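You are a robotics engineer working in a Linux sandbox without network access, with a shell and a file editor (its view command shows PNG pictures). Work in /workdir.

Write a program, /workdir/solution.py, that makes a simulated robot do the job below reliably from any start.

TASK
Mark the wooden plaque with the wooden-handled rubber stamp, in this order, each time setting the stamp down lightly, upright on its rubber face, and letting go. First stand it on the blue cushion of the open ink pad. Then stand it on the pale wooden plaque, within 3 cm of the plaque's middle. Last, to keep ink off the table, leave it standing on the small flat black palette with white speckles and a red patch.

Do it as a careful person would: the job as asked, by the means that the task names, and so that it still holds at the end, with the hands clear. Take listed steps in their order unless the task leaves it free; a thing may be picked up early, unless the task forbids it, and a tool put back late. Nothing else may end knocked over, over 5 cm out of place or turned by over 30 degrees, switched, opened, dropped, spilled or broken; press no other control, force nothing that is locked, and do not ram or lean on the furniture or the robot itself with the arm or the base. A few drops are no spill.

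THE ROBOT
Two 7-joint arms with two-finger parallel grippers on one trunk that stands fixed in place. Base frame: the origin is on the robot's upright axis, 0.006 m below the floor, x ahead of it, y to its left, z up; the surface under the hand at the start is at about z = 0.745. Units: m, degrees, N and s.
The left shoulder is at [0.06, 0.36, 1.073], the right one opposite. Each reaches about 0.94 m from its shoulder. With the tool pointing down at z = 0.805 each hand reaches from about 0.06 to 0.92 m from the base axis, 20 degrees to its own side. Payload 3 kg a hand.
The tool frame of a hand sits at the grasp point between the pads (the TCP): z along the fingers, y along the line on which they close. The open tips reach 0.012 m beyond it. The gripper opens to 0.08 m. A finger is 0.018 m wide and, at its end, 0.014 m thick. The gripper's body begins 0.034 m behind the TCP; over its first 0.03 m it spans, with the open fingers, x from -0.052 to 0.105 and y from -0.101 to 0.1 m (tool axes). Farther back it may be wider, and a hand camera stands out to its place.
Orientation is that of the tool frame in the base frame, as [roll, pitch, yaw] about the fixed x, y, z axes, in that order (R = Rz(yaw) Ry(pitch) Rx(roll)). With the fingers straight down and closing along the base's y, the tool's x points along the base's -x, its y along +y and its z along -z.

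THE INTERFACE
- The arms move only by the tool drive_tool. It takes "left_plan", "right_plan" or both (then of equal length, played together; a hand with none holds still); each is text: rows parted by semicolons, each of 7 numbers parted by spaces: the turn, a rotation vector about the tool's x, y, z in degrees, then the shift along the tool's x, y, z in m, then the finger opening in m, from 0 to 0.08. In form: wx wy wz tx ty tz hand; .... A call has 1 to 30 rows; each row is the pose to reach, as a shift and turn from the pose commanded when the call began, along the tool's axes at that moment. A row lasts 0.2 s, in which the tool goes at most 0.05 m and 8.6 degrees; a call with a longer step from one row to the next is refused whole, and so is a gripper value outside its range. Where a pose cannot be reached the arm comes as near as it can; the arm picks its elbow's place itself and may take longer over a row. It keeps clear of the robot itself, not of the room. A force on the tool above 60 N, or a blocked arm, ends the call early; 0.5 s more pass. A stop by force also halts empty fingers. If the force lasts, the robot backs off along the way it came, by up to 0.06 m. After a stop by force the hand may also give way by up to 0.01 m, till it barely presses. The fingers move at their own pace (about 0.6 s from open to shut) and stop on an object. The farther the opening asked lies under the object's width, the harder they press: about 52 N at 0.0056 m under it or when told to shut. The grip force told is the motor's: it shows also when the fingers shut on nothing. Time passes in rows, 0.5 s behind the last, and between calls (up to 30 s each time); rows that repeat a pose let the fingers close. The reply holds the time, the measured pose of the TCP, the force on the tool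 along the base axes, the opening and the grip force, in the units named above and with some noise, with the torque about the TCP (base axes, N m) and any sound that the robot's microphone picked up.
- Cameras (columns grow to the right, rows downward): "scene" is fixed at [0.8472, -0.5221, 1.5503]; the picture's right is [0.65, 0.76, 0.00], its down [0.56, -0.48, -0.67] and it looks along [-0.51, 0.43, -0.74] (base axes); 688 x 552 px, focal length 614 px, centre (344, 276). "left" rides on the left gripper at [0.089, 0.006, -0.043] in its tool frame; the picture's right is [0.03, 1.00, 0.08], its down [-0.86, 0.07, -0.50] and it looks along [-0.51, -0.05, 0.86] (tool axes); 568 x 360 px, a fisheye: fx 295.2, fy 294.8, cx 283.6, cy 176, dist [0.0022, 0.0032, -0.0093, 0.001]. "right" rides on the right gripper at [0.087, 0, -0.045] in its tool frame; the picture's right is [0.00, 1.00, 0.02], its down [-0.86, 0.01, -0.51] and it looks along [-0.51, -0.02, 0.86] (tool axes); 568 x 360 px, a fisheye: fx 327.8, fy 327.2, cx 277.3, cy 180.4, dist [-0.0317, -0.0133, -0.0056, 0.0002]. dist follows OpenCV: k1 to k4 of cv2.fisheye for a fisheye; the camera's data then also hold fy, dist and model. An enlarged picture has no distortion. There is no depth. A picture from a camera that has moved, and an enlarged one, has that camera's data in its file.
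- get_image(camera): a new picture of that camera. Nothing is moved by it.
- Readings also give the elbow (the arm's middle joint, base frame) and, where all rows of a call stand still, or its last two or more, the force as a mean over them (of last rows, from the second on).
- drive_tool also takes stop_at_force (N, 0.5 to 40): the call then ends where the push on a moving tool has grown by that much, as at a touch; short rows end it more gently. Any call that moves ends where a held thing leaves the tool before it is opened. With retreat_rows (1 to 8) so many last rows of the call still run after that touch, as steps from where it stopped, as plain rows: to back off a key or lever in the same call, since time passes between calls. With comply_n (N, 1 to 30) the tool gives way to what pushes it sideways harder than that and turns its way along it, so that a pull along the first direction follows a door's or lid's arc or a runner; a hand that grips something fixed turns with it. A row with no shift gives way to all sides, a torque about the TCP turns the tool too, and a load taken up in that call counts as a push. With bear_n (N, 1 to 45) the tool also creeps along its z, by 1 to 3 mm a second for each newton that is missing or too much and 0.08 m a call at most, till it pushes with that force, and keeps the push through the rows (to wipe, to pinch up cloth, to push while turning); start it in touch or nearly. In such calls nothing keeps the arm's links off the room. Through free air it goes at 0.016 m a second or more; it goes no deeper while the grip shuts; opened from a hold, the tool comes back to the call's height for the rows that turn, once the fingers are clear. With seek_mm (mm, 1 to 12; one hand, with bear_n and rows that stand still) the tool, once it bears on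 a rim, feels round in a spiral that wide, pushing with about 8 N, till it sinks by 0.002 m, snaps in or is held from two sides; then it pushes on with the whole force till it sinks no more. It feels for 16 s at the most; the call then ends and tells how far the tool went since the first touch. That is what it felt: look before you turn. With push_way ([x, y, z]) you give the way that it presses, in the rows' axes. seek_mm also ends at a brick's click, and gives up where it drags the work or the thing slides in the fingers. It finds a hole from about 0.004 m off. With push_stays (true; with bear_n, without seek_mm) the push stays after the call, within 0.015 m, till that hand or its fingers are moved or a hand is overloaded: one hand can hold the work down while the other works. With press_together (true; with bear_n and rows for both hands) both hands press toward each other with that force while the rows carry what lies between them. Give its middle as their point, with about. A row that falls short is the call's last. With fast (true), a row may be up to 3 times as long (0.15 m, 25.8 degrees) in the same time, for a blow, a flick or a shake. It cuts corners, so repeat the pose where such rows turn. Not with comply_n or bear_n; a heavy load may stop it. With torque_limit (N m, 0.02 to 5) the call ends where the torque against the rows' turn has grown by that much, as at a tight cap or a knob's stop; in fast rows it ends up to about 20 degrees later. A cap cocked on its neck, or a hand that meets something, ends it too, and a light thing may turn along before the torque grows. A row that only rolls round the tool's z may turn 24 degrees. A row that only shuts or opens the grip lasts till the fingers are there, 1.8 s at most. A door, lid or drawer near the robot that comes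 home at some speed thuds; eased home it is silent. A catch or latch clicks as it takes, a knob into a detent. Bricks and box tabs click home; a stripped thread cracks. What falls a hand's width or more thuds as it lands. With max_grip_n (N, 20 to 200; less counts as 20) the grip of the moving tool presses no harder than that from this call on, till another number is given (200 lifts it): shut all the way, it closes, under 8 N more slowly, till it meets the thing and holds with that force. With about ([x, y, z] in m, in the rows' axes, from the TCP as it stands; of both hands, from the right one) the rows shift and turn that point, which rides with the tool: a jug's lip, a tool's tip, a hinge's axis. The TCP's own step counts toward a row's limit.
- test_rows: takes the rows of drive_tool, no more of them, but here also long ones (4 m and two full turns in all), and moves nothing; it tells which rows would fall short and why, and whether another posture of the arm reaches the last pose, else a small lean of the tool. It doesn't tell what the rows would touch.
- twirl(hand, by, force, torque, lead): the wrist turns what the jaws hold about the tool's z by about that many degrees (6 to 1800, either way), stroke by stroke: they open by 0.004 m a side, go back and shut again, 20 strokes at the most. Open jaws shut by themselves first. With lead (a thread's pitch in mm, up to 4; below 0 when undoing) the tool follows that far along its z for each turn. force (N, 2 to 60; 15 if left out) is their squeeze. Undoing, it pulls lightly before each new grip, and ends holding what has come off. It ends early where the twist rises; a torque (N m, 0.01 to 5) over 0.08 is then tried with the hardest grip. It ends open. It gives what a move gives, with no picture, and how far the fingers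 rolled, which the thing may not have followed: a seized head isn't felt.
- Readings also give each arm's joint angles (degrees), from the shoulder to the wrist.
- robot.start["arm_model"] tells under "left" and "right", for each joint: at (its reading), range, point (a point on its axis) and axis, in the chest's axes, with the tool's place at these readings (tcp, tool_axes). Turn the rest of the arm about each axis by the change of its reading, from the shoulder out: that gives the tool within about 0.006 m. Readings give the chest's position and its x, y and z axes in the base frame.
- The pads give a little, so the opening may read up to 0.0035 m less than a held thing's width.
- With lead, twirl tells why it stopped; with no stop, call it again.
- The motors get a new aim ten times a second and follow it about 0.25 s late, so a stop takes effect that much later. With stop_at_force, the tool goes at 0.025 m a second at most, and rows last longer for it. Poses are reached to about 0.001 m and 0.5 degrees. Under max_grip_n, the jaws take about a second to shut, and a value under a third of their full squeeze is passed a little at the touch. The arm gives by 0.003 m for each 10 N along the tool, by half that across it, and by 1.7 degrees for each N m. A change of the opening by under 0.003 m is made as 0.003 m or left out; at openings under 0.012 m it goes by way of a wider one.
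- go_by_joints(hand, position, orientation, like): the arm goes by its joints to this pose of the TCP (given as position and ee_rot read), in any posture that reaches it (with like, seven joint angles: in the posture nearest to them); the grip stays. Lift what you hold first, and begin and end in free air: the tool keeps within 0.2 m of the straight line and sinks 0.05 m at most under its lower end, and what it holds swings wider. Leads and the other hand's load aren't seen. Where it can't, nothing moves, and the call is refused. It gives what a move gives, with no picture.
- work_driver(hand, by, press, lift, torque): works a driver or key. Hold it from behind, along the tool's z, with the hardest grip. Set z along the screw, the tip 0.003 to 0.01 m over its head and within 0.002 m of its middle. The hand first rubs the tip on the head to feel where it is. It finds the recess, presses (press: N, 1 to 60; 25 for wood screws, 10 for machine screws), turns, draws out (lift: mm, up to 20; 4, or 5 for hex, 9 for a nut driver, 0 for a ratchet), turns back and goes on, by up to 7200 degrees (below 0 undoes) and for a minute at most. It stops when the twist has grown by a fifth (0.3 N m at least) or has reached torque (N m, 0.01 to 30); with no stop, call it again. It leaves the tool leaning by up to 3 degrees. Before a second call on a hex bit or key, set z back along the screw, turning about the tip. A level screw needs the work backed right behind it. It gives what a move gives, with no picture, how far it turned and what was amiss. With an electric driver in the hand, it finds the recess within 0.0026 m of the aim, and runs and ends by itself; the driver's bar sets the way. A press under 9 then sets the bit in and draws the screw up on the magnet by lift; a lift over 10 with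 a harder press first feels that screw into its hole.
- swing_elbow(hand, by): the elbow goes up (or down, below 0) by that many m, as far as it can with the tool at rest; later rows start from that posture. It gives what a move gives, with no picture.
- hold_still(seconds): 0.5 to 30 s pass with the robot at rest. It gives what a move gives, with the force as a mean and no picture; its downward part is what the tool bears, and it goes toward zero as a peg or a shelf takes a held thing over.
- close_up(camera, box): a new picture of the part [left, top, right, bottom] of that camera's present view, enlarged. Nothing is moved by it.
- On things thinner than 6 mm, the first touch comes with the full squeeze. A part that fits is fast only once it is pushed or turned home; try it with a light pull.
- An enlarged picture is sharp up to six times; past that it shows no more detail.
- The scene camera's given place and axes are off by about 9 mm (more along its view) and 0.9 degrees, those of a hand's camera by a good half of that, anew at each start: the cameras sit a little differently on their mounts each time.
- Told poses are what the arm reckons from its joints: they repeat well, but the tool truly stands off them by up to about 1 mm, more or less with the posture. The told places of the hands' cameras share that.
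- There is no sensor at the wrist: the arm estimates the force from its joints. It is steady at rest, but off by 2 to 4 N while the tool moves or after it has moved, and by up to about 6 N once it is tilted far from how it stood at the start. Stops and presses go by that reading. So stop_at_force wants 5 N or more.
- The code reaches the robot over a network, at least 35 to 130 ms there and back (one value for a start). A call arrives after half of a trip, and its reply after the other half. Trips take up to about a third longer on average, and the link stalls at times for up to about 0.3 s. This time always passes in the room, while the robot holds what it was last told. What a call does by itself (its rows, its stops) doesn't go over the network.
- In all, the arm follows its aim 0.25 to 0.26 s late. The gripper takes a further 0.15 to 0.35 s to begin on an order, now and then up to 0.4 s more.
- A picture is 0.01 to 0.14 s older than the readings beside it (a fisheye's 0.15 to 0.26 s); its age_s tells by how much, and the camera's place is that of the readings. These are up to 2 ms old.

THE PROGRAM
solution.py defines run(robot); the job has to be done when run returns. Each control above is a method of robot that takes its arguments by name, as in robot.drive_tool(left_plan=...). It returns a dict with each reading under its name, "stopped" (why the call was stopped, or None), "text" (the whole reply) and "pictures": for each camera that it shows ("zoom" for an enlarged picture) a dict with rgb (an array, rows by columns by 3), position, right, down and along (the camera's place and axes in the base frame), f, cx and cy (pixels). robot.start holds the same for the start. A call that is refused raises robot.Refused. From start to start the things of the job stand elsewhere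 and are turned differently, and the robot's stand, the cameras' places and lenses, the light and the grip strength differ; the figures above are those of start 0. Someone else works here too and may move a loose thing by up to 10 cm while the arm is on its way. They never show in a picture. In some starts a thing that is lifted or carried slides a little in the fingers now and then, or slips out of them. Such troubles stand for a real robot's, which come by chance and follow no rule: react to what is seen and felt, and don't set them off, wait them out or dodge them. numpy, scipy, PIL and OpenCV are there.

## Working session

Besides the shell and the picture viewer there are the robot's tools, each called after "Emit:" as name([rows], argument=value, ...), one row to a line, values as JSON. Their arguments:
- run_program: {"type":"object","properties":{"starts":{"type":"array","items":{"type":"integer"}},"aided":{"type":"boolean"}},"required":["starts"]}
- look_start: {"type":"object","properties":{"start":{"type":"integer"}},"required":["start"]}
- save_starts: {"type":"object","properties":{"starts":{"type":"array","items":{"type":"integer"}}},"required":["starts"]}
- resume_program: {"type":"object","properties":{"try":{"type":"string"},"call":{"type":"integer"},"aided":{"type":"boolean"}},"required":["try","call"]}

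Start 0 reads:
clock: 0.0
left_position: [0.6503, 0.2405, 0.9673]
left_ee_rot: [-179.9, 0.0, -179.8]
left_force: [0.0, 0.0, 0.0]
left_ft_torque: [0.0, 0.0, 0.0]
left_opening: 0.08
left_grip_force: 0.0
left_joint angles: [6.7, 15.8, 5.0, 113.7, -1.6, 50.5, 12.7]
left_elbow: [0.2229, 0.334, 1.3549]
right_position: [0.4925, -0.1942, 0.9653]
right_ee_rot: [180.0, 0.1, -179.9]
right_force: [0.0, 0.0, 0.0]
right_ft_torque: [0.0, 0.0, 0.0]
right_opening: 0.08
right_grip_force: 0.2
right_joint angles: [15.9, -5.5, 5.1, 142.3, 0.7, 43.2, 20.4]
right_elbow: [0.1072, -0.3389, 1.3949]
chest position: [-0.0001, 0.0001, 1.073]
chest axes: [[1.0, 0.0001, 0.0], [-0.0001, 1.0, 0.0], [0.0, 0.0, 1.0]]
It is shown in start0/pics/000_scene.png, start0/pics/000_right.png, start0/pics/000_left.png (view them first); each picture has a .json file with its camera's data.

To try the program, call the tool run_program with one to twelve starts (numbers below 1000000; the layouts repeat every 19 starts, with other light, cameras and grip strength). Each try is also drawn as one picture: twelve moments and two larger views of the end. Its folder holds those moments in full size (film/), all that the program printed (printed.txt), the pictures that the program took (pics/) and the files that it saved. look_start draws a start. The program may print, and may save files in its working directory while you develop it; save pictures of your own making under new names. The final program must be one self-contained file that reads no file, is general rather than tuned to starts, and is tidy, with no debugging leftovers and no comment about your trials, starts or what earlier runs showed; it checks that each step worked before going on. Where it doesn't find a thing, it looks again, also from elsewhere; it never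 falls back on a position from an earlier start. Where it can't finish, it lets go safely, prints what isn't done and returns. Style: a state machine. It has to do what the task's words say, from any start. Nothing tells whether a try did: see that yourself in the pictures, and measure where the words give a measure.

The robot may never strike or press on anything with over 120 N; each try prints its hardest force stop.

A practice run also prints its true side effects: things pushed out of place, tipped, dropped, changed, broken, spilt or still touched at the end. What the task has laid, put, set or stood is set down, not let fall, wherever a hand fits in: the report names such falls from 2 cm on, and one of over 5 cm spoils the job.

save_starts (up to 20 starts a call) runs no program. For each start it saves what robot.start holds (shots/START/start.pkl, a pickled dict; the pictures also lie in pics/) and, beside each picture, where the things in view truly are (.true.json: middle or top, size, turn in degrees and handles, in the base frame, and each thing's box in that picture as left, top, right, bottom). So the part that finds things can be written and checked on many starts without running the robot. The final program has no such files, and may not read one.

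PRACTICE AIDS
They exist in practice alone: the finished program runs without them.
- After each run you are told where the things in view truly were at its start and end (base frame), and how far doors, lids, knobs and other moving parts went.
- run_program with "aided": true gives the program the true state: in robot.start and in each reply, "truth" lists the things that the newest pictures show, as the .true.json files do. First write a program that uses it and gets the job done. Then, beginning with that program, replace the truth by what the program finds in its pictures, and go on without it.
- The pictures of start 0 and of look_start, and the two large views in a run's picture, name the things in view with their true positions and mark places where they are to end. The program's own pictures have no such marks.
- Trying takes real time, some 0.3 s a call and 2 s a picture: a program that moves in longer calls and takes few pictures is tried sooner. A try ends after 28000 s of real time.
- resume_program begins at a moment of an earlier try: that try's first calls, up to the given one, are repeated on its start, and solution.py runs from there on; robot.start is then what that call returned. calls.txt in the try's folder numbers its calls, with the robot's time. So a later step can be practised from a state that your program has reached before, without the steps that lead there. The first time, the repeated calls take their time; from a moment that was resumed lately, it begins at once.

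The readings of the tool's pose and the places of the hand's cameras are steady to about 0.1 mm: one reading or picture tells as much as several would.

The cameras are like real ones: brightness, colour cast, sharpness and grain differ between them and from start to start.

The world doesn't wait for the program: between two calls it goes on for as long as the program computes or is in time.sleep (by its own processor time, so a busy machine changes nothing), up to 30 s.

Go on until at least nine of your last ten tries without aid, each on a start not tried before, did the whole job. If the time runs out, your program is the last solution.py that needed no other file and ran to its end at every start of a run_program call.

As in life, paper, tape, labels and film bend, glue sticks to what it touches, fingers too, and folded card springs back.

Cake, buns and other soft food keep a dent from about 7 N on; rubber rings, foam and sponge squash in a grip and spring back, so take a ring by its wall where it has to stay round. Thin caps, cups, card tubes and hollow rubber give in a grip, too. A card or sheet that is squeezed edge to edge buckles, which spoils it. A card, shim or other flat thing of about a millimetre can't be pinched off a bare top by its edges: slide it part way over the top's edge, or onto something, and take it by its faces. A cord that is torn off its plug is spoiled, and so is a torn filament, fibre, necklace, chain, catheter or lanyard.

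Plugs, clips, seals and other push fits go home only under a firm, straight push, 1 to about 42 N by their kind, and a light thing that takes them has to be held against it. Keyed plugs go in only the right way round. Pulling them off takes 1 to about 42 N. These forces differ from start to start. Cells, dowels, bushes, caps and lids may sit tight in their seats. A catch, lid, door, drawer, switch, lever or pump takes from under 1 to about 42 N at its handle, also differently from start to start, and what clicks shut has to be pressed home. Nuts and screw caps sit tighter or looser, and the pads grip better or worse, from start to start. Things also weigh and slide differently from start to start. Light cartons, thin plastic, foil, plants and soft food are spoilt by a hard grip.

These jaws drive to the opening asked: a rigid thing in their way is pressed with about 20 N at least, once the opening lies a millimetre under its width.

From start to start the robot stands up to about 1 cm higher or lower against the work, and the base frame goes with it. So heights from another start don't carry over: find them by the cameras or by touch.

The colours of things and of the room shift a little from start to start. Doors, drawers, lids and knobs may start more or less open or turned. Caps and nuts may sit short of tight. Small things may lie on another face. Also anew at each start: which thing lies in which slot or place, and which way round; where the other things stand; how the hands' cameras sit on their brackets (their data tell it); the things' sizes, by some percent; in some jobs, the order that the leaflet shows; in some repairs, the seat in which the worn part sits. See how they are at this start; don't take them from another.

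```bash
cd /workdir; ls -laR . | head -50; cat start0/pics/*.json; nproc; python -c "import cv2,scipy,numpy;print(cv2.__version__,scipy.__version__,numpy.__version__)"; pip list 2>/dev/null
```

```text
.:
total 16
drwxr-xr-x  4 agent agent 4096 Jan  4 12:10 .
drwxr-xr-x 22 root  root  4096 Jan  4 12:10 ..
drwxr-xr-x  2 agent agent 4096 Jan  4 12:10 pics
drwxr-xr-x  3 agent agent 4096 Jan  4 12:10 start0

./pics:
total 8
drwxr-xr-x 2 agent agent 4096 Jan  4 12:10 .
drwxr-xr-x 4 agent agent 4096 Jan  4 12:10 ..

./start0:
total 12
drwxr-xr-x 3 agent agent 4096 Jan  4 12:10 .
drwxr-xr-x 4 agent agent 4096 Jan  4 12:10 ..
drwxr-xr-x 2 agent agent 4096 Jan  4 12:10 pics

./start0/pics:
total 1180
drwxr-xr-x 2 agent agent   4096 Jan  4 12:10 .
drwxr-xr-x 3 agent agent   4096 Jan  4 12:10 ..
-rw-r--r-- 1 agent agent    275 Jan  1  1970 000_left.json
-rw-r--r-- 1 agent agent 257079 Jan  1  1970 000_left.png
-rw-r--r-- 1 agent agent    276 Jan  1  1970 000_right.json
-rw-r--r-- 1 agent agent 304674 Jan  1  1970 000_right.png
-rw-r--r-- 1 agent agent    198 Jan  1  1970 000_scene.json
-rw-r--r-- 1 agent agent 619790 Jan  1  1970 000_scene.png
{"position": [0.5614, 0.2457, 1.0104], "right": [-0.0343, 0.9962, -0.0805], "down": [0.8601, 0.0705, 0.5053], "along": [0.5091, -0.0519, -0.8592], "f": 295.2, "cx": 283.6, "cy": 176.0, "fy": 294.8, "dist": [0.0022, 0.0032, -0.0093, 0.001], "model": "fisheye", "age_s": 0.173}{"position": [0.4059, -0.1941, 1.0103], "right": [-0.0026, 0.9997, -0.0245], "down": [0.86, 0.0147, 0.5101], "along": [0.5103, -0.0197, -0.8598], "f": 327.8, "cx": 277.3, "cy": 180.4, "fy": 327.2, "dist": [-0.0317, -0.0133, -0.0056, 0.0002], "model": "fisheye", "age_s": 0.18}{"position": [0.8472, -0.5221, 1.5503], "right": [0.6456, 0.7637, 0.0], "down": [0.5648, -0.4774,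 -0.6731], "along": [-0.5141, 0.4346, -0.7395], "f": 614.5, "cx": 344.0, "cy": 276.0, "age_s": 0.078}2
4.12.0 1.16.1 2.3.5
```

View /workdir/start0/pics/000_scene.png

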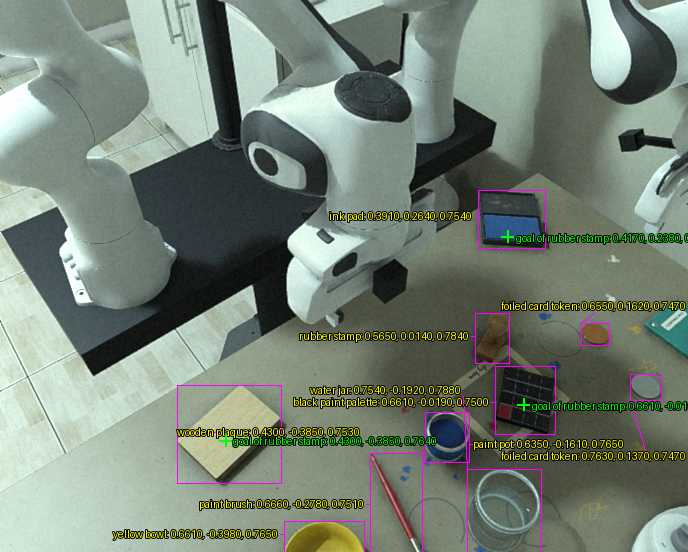

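View /workdir/start0/pics/000_right.png

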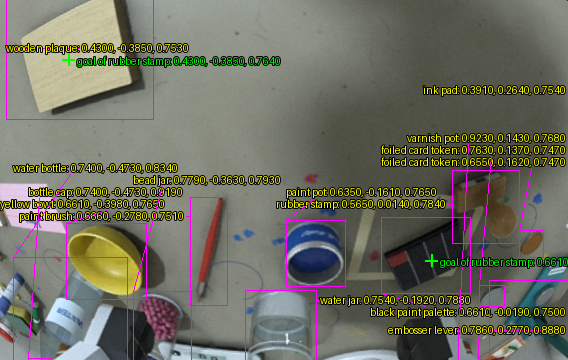

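View /workdir/start0/pics/000_left.png

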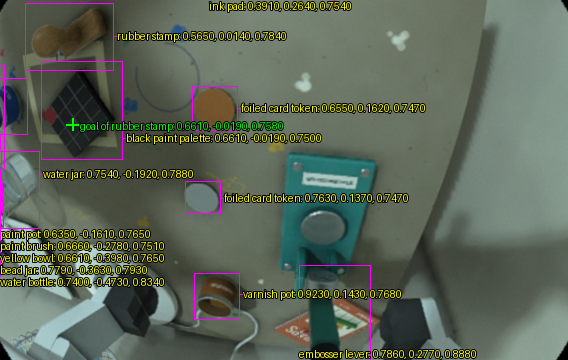

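Emit:
save_starts(starts=[0,1,2,3,4,5,6,7,8,9,10,11,12,13,14,15,16,17,18])

```text
shots/0: start.pkl, pics/000_scene.true.json, pics/000_right.true.json, pics/000_left.true.json
shots/1: start.pkl, pics/000_scene.true.json, pics/000_right.true.json, pics/000_left.true.json
shots/2: start.pkl, pics/000_scene.true.json, pics/000_right.true.json, pics/000_left.true.json
shots/3: start.pkl, pics/000_scene.true.json, pics/000_right.true.json, pics/000_left.true.json
shots/4: start.pkl, pics/000_scene.true.json, pics/000_right.true.json, pics/000_left.true.json
shots/5: start.pkl, pics/000_scene.true.json, pics/000_right.true.json, pics/000_left.true.json
shots/6: start.pkl, pics/000_scene.true.json, pics/000_right.true.json, pics/000_left.true.json
shots/7: start.pkl, pics/000_scene.true.json, pics/000_right.true.json, pics/000_left.true.json
shots/8: start.pkl, pics/000_scene.true.json, pics/000_right.true.json, pics/000_left.true.json
shots/9: start.pkl, pics/000_scene.true.json, pics/000_right.true.json, pics/000_left.true.json
shots/10: start.pkl, pics/000_scene.true.json, pics/000_right.true.json, pics/000_left.true.json
shots/11: start.pkl, pics/000_scene.true.json, pics/000_right.true.json, pics/000_left.true.json
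shots/12: start.pkl, pics/000_scene.true.json, pics/000_right.true.json, pics/000_left.true.json
shots/13: start.pkl, pics/000_scene.true.json, pics/000_right.true.json, pics/000_left.true.json
shots/14: start.pkl, pics/000_scene.true.json, pics/000_right.true.json, pics/000_left.true.json
shots/15: start.pkl, pics/000_scene.true.json, pics/000_right.true.json, pics/000_left.true.json
shots/16: start.pkl, pics/000_scene.true.json, pics/000_right.true.json, pics/000_left.true.json
shots/17: start.pkl, pics/000_scene.true.json, pics/000_right.true.json, pics/000_left.true.json
shots/18: start.pkl, pics/000_scene.true.json, pics/000_right.true.json, pics/000_left.true.json
```

```bash
cd /workdir; ls shots/0 shots/0/pics; cat shots/0/pics/000_scene.true.json; echo; cat shots/0/pics/000_left.true.json; echo; python -c "
import pickle
s=pickle.load(open('shots/0/start.pkl','rb'))
for k,v in s.items():
    if k=='pictures':
        for c,p in v.items(): print(c,{a:(b if a!='rgb' else b.shape) for a,b in p.items()})
    else: print(repr(k),repr(v))
"
```

```text
shots/0:
pics
start.pkl

shots/0/pics:
000_left.json
000_left.png
000_left.true.json
000_right.json
000_right.png
000_right.true.json
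000_scene.json
000_scene.png
000_scene.true.json
{"time_s": 0.0, "things": [{"name": "rubber stamp", "centre": [0.565, 0.014, 0.784], "size": [0.062, 0.032, 0.078], "yaw": -72.0, "tilt": 0, "foot_top_z": [0.745, 0.823], "handles": [[0.565, 0.014, 0.806]], "box": [475, 313, 509, 363]}, {"name": "ink pad", "top": [0.417, 0.238, 0.759], "size": [0.096, 0.058], "yaw": 45.0}, {"name": "wooden plaque", "centre": [0.43, -0.385, 0.753], "size": [0.12, 0.084, 0.016], "yaw": -81.0, "tilt": 0, "foot_top_z": [0.745, 0.761], "box": [177, 385, 281, 483]}, {"name": "black paint palette", "centre": [0.661, -0.019, 0.75], "size": [0.075, 0.094, 0.009], "yaw": -148.0, "tilt": 0, "foot_top_z": [0.745, 0.755], "box": [495, 366, 555, 434]}, {"name": "embosser lever", "centre": [0.786, 0.277, 0.888], "handles": [[0.759, 0.278, 0.971]], "moves": "turns", "axis": [-0.03, -1.0, 0.0], "pivot": [0.828, 0.276, 0.794], "now": -65.0, "shut_open": [-65.0, 0.0]}, {"name": "foiled card token", "centre": [0.655, 0.162, 0.747], "size": [0.042, 0.042, 0.004], "yaw": -104.0, "tilt": 0, "foot_top_z": [0.745, 0.749], "box": [581, 323, 609, 345]}, {"name": "paint pot", "centre": [0.635, -0.161, 0.765], "size": [0.056, 0.056, 0.04], "yaw": -110.0, "tilt": 0, "foot_top_z": [0.745, 0.785], "box": [425, 412, 469, 462]}, {"name": "foiled card token", "centre": [0.763, 0.137, 0.747], "size": [0.042, 0.042, 0.004], "yaw": -134.0, "tilt": 0, "foot_top_z": [0.745, 0.749], "box": [630, 374, 661, 400]}, {"name": "paint brush", "centre": [0.666, -0.278, 0.751], "size": [0.176, 0.01, 0.01], "yaw": -16.0, "tilt": 9, "foot_top_z": [0.745, 0.757], "box": [370, 453, 422, 552]}, {"name": "water jar", "centre": [0.754, -0.192, 0.788], "size": [0.074, 0.074, 0.085], "yaw": -115.0, "tilt": 0, "foot_top_z": [0.745, 0.83], "box": [467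, 469, 541, 552]}, {"name": "ink pad", "centre": [0.391, 0.264, 0.754], "size": [0.11, 0.144, 0.016], "yaw": 45.0, "tilt": 0, "foot_top_z": [0.745, 0.762], "box": [478, 190, 545, 248]}, {"name": "yellow bowl", "centre": [0.661, -0.398, 0.765], "size": [0.1, 0.098, 0.039], "yaw": -151.0, "tilt": 0, "foot_top_z": [0.745, 0.784], "box": [284, 521, 364, 552]}, {"name": "varnish pot", "centre": [0.923, 0.143, 0.768], "size": [0.052, 0.052, 0.045], "yaw": -116.0, "tilt": 0, "foot_top_z": [0.745, 0.79]}, {"name": "bottle cap", "centre": [0.74, -0.473, 0.919], "size": [0.033, 0.033, 0.016], "yaw": -127.0, "tilt": 0, "foot_top_z": [0.911, 0.927]}, {"name": "bead jar", "centre": [0.779, -0.363, 0.793], "size": [0.066, 0.066, 0.095], "yaw": -92.0, "tilt": 0, "foot_top_z": [0.745, 0.84]}, {"name": "water bottle", "centre": [0.74, -0.473, 0.834], "size": [0.058, 0.058, 0.178], "yaw": -127.0, "tilt": 0, "foot_top_z": [0.745, 0.923]}]}
{"time_s": 0.0, "things": [{"name": "rubber stamp", "centre": [0.565, 0.014, 0.784], "size": [0.062, 0.032, 0.078], "yaw": -72.0, "tilt": 0, "foot_top_z": [0.745, 0.823], "handles": [[0.565, 0.014, 0.806]], "box": [25, 3, 113, 70]}, {"name": "ink pad", "top": [0.417, 0.238, 0.759], "size": [0.096, 0.058], "yaw": 45.0}, {"name": "wooden plaque", "centre": [0.43, -0.385, 0.753], "size": [0.12, 0.084, 0.016], "yaw": -81.0, "tilt": 0, "foot_top_z": [0.745, 0.761]}, {"name": "black paint palette", "centre": [0.661, -0.019, 0.75], "size": [0.075, 0.094, 0.009], "yaw": -148.0, "tilt": 0, "foot_top_z": [0.745, 0.755], "box": [41, 61, 122, 159]}, {"name": "embosser lever", "centre": [0.786, 0.277, 0.888], "handles": [[0.759, 0.278, 0.971]], "moves": "turns", "axis": [-0.03, -1.0, 0.0], "pivot": [0.828, 0.276, 0.794], "now": -65.0, "shut_open": [-65.0, 0.0], "box":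 [299, 265, 370, 444]}, {"name": "foiled card token", "centre": [0.655, 0.162, 0.747], "size": [0.042, 0.042, 0.004], "yaw": -104.0, "tilt": 0, "foot_top_z": [0.745, 0.749], "box": [192, 86, 237, 130]}, {"name": "paint pot", "centre": [0.635, -0.161, 0.765], "size": [0.056, 0.056, 0.04], "yaw": -110.0, "tilt": 0, "foot_top_z": [0.745, 0.785], "box": [-20, 78, 27, 134]}, {"name": "foiled card token", "centre": [0.763, 0.137, 0.747], "size": [0.042, 0.042, 0.004], "yaw": -134.0, "tilt": 0, "foot_top_z": [0.745, 0.749], "box": [185, 181, 220, 213]}, {"name": "paint brush", "centre": [0.666, -0.278, 0.751], "size": [0.176, 0.01, 0.01], "yaw": -16.0, "tilt": 9, "foot_top_z": [0.745, 0.757], "box": [-32, 65, 4, 169]}, {"name": "water jar", "centre": [0.754, -0.192, 0.788], "size": [0.074, 0.074, 0.085], "yaw": -115.0, "tilt": 0, "foot_top_z": [0.745, 0.83], "box": [-23, 151, 39, 228]}, {"name": "ink pad", "centre": [0.391, 0.264, 0.754], "size": [0.11, 0.144, 0.016], "yaw": 45.0, "tilt": 0, "foot_top_z": [0.745, 0.762], "box": [209, -152, 461, -51]}, {"name": "yellow bowl", "centre": [0.661, -0.398, 0.765], "size": [0.1, 0.098, 0.039], "yaw": -151.0, "tilt": 0, "foot_top_z": [0.745, 0.784], "box": [-48, 103, -29, 157]}, {"name": "varnish pot", "centre": [0.923, 0.143, 0.768], "size": [0.052, 0.052, 0.045], "yaw": -116.0, "tilt": 0, "foot_top_z": [0.745, 0.79], "box": [194, 273, 239, 319]}, {"name": "bottle cap", "centre": [0.74, -0.473, 0.919], "size": [0.033, 0.033, 0.016], "yaw": -127.0, "tilt": 0, "foot_top_z": [0.911, 0.927]}, {"name": "bead jar", "centre": [0.779, -0.363, 0.793], "size": [0.066, 0.066, 0.095], "yaw": -92.0, "tilt": 0, "foot_top_z": [0.745, 0.84], "box": [-48, 163, -4, 226]}, {"name": "water bottle", "centre": [0.74, -0.473, 0.834], "size": [0.058, 0.058,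 0.178], "yaw": -127.0, "tilt": 0, "foot_top_z": [0.745, 0.923], "box": [-48, 150, -32, 184]}]}
'stopped' None
'text' 'clock: 0.0\nleft_position: [0.6503, 0.2405, 0.9673]\nleft_ee_rot: [-179.9, 0.0, -179.8]\nleft_force: [0.0, 0.0, 0.0]\nleft_ft_torque: [0.0, 0.0, 0.0]\nleft_opening: 0.08\nleft_grip_force: 0.0\nleft_joint angles: [6.7, 15.8, 5.0, 113.7, -1.6, 50.5, 12.7]\nleft_elbow: [0.2229, 0.334, 1.3549]\nright_position: [0.4925, -0.1942, 0.9653]\nright_ee_rot: [180.0, 0.1, -179.9]\nright_force: [0.0, 0.0, 0.0]\nright_ft_torque: [0.0, 0.0, 0.0]\nright_opening: 0.08\nright_grip_force: 0.2\nright_joint angles: [15.9, -5.5, 5.1, 142.3, 0.7, 43.2, 20.4]\nright_elbow: [0.1072, -0.3389, 1.3949]\nchest position: [-0.0001, 0.0001, 1.073]\nchest axes: [[1.0, 0.0001, 0.0], [-0.0001, 1.0, 0.0], [0.0, 0.0, 1.0]]'
'clock' 0.0
'left_position' [0.6503, 0.2405, 0.9673]
'left_ee_rot' [-179.9, 0.0, -179.8]
'left_force' [0.0, 0.0, 0.0]
'left_ft_torque' [0.0, 0.0, 0.0]
'left_opening' 0.08
'left_grip_force' 0.0
'left_joint angles' [6.7, 15.8, 5.0, 113.7, -1.6, 50.5, 12.7]
'left_elbow' [0.2229, 0.334, 1.3549]
'right_position' [0.4925, -0.1942, 0.9653]
'right_ee_rot' [180.0, 0.1, -179.9]
'right_force' [0.0, 0.0, 0.0]
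'right_ft_torque' [0.0, 0.0, 0.0]
'right_opening' 0.08
'right_grip_force' 0.2
'right_joint angles' [15.9, -5.5, 5.1, 142.3, 0.7, 43.2, 20.4]
'right_elbow' [0.1072, -0.3389, 1.3949]
'chest position' [-0.0001, 0.0001, 1.073]
'chest axes' [[1.0, 0.0001, 0.0], [-0.0001, 1.0, 0.0], [0.0, 0.0, 1.0]]
scene {'position': array([ 0.8472, -0.5221,  1.5503]), 'right': array([0.6456, 0.7637, 0.    ]), 'down': array([ 0.5648, -0.4774, -0.6731]), 'along': array([-0.5141,  0.4346, -0.7395]), 'f': 614.5, 'cx': 344.0, 'cy': 276.0, 'age_s': 0.078, 'rgb': (552, 688, 3)}
right {'position': array([ 0.4059, -0.1941,  1.0103]), 'right': array([-0.0026,  0.9997, -0.0245]), 'down': array([0.86  , 0.0147, 0.5101]), 'along': array([ 0.5103, -0.0197, -0.8598]), 'f': 327.8, 'cx': 277.3, 'cy': 180.4, 'fy': 327.2, 'dist': array([-0.0317, -0.0133, -0.0056,  0.0002]), 'model': 'fisheye', 'age_s': 0.18, 'rgb': (360, 568, 3)}
left {'position': array([0.5614, 0.2457, 1.0104]), 'right': array([-0.0343,  0.9962, -0.0805]), 'down': array([0.8601, 0.0705, 0.5053]), 'along': array([ 0.5091, -0.0519, -0.8592]), 'f': 295.2, 'cx': 283.6, 'cy': 176.0, 'fy': 294.8, 'dist': array([ 0.0022,  0.0032, -0.0093,  0.001 ]), 'model': 'fisheye', 'age_s': 0.173, 'rgb': (360, 568, 3)}
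'arm_model' {'left': {'at': [6.68, 15.82, 5.0, 113.7, -1.63, 50.49, 12.68], 'range': [[-164.0, 164.0], [-99.0, 99.0], [-164.0, 164.0], [6.0, 174.0], [-164.0, 164.0], [-33.0, 179.0], [-209.0, 119.0]], 'point': [[0.06, 0.36, 0.0], [0.06, 0.36, 0.0], [0.1455, 0.35, 0.304], [0.2232, 0.3336, 0.2816], [0.5643, 0.2599, 0.1013], [0.5643, 0.2599, 0.1013], [0.6503, 0.2406, -0.0056]], 'axis': [[0.0, 0.0, -1.0], [0.1163, 0.9932, 0.0], [-0.2707, 0.0317, -0.9621], [0.1993, 0.9797, -0.0238], [-0.7536, 0.1687, 0.6353], [0.2171, 0.9762, -0.0018], [-0.0007, 0.002, 1.0]], 'slides': [False, False, False, False, False, False, False], 'tcp': [0.6503, 0.2404, -0.1056], 'tool_axes': [[-1.0, -0.0025, -0.0007], [-0.0025, 1.0, -0.002], [0.0007, -0.002, -1.0]]}, 'right': {'at': [15.86, -5.55, 5.14, 142.3, 0.67, 43.16, 20.43], 'range': [[-164.0, 164.0], [-99.0, 99.0], [-164.0, 164.0], [6.0, 174.0], [-164.0, 164.0], [-33.0, 179.0], [-209.0, 119.0]], 'point': [[0.06, -0.36, 0.0], [0.06, -0.36, 0.0], [0.0306, -0.3683, 0.3145], [0.1073, -0.3389, 0.3225], [0.4097, -0.225, 0.0992], [0.4097, -0.225, 0.0992], [0.4922, -0.1942, -0.0077]], 'axis': [[0.0, 0.0, 1.0], [-0.2733, 0.9619, 0.0], [-0.0929, -0.0264, 0.9953], [-0.358, 0.9337, -0.0087], [0.6417, 0.2393, -0.7287], [-0.35, 0.9368, -0.0006], [0.0013, -0.0002, -1.0]], 'slides': [False, False, False, False, False, False, False], 'tcp': [0.4924, -0.1943, -0.1077], 'tool_axes': [[-1.0, -0.001, -0.0013], [-0.001, 1.0, -0.0002], [0.0013, -0.0002, -1.0]]}}
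```

```bash
cd /workdir; mkdir -p dev; python -c "
import cv2,numpy as np
for j in range(5):
    ims=[]
    for i in range(4*j,4*j+4):
        im=cv2.imread(f'shots/{i%19}/pics/000_scene.png'); cv2.putText(im,str(i),(10,30),0,1,(0,0,255),2); ims.append(im)
    cv2.imwrite(f'dev/m{j}.png',np.vstack([np.hstack(ims[:2]),np.hstack(ims[2:])]))
"
```

```text
(no output)
```

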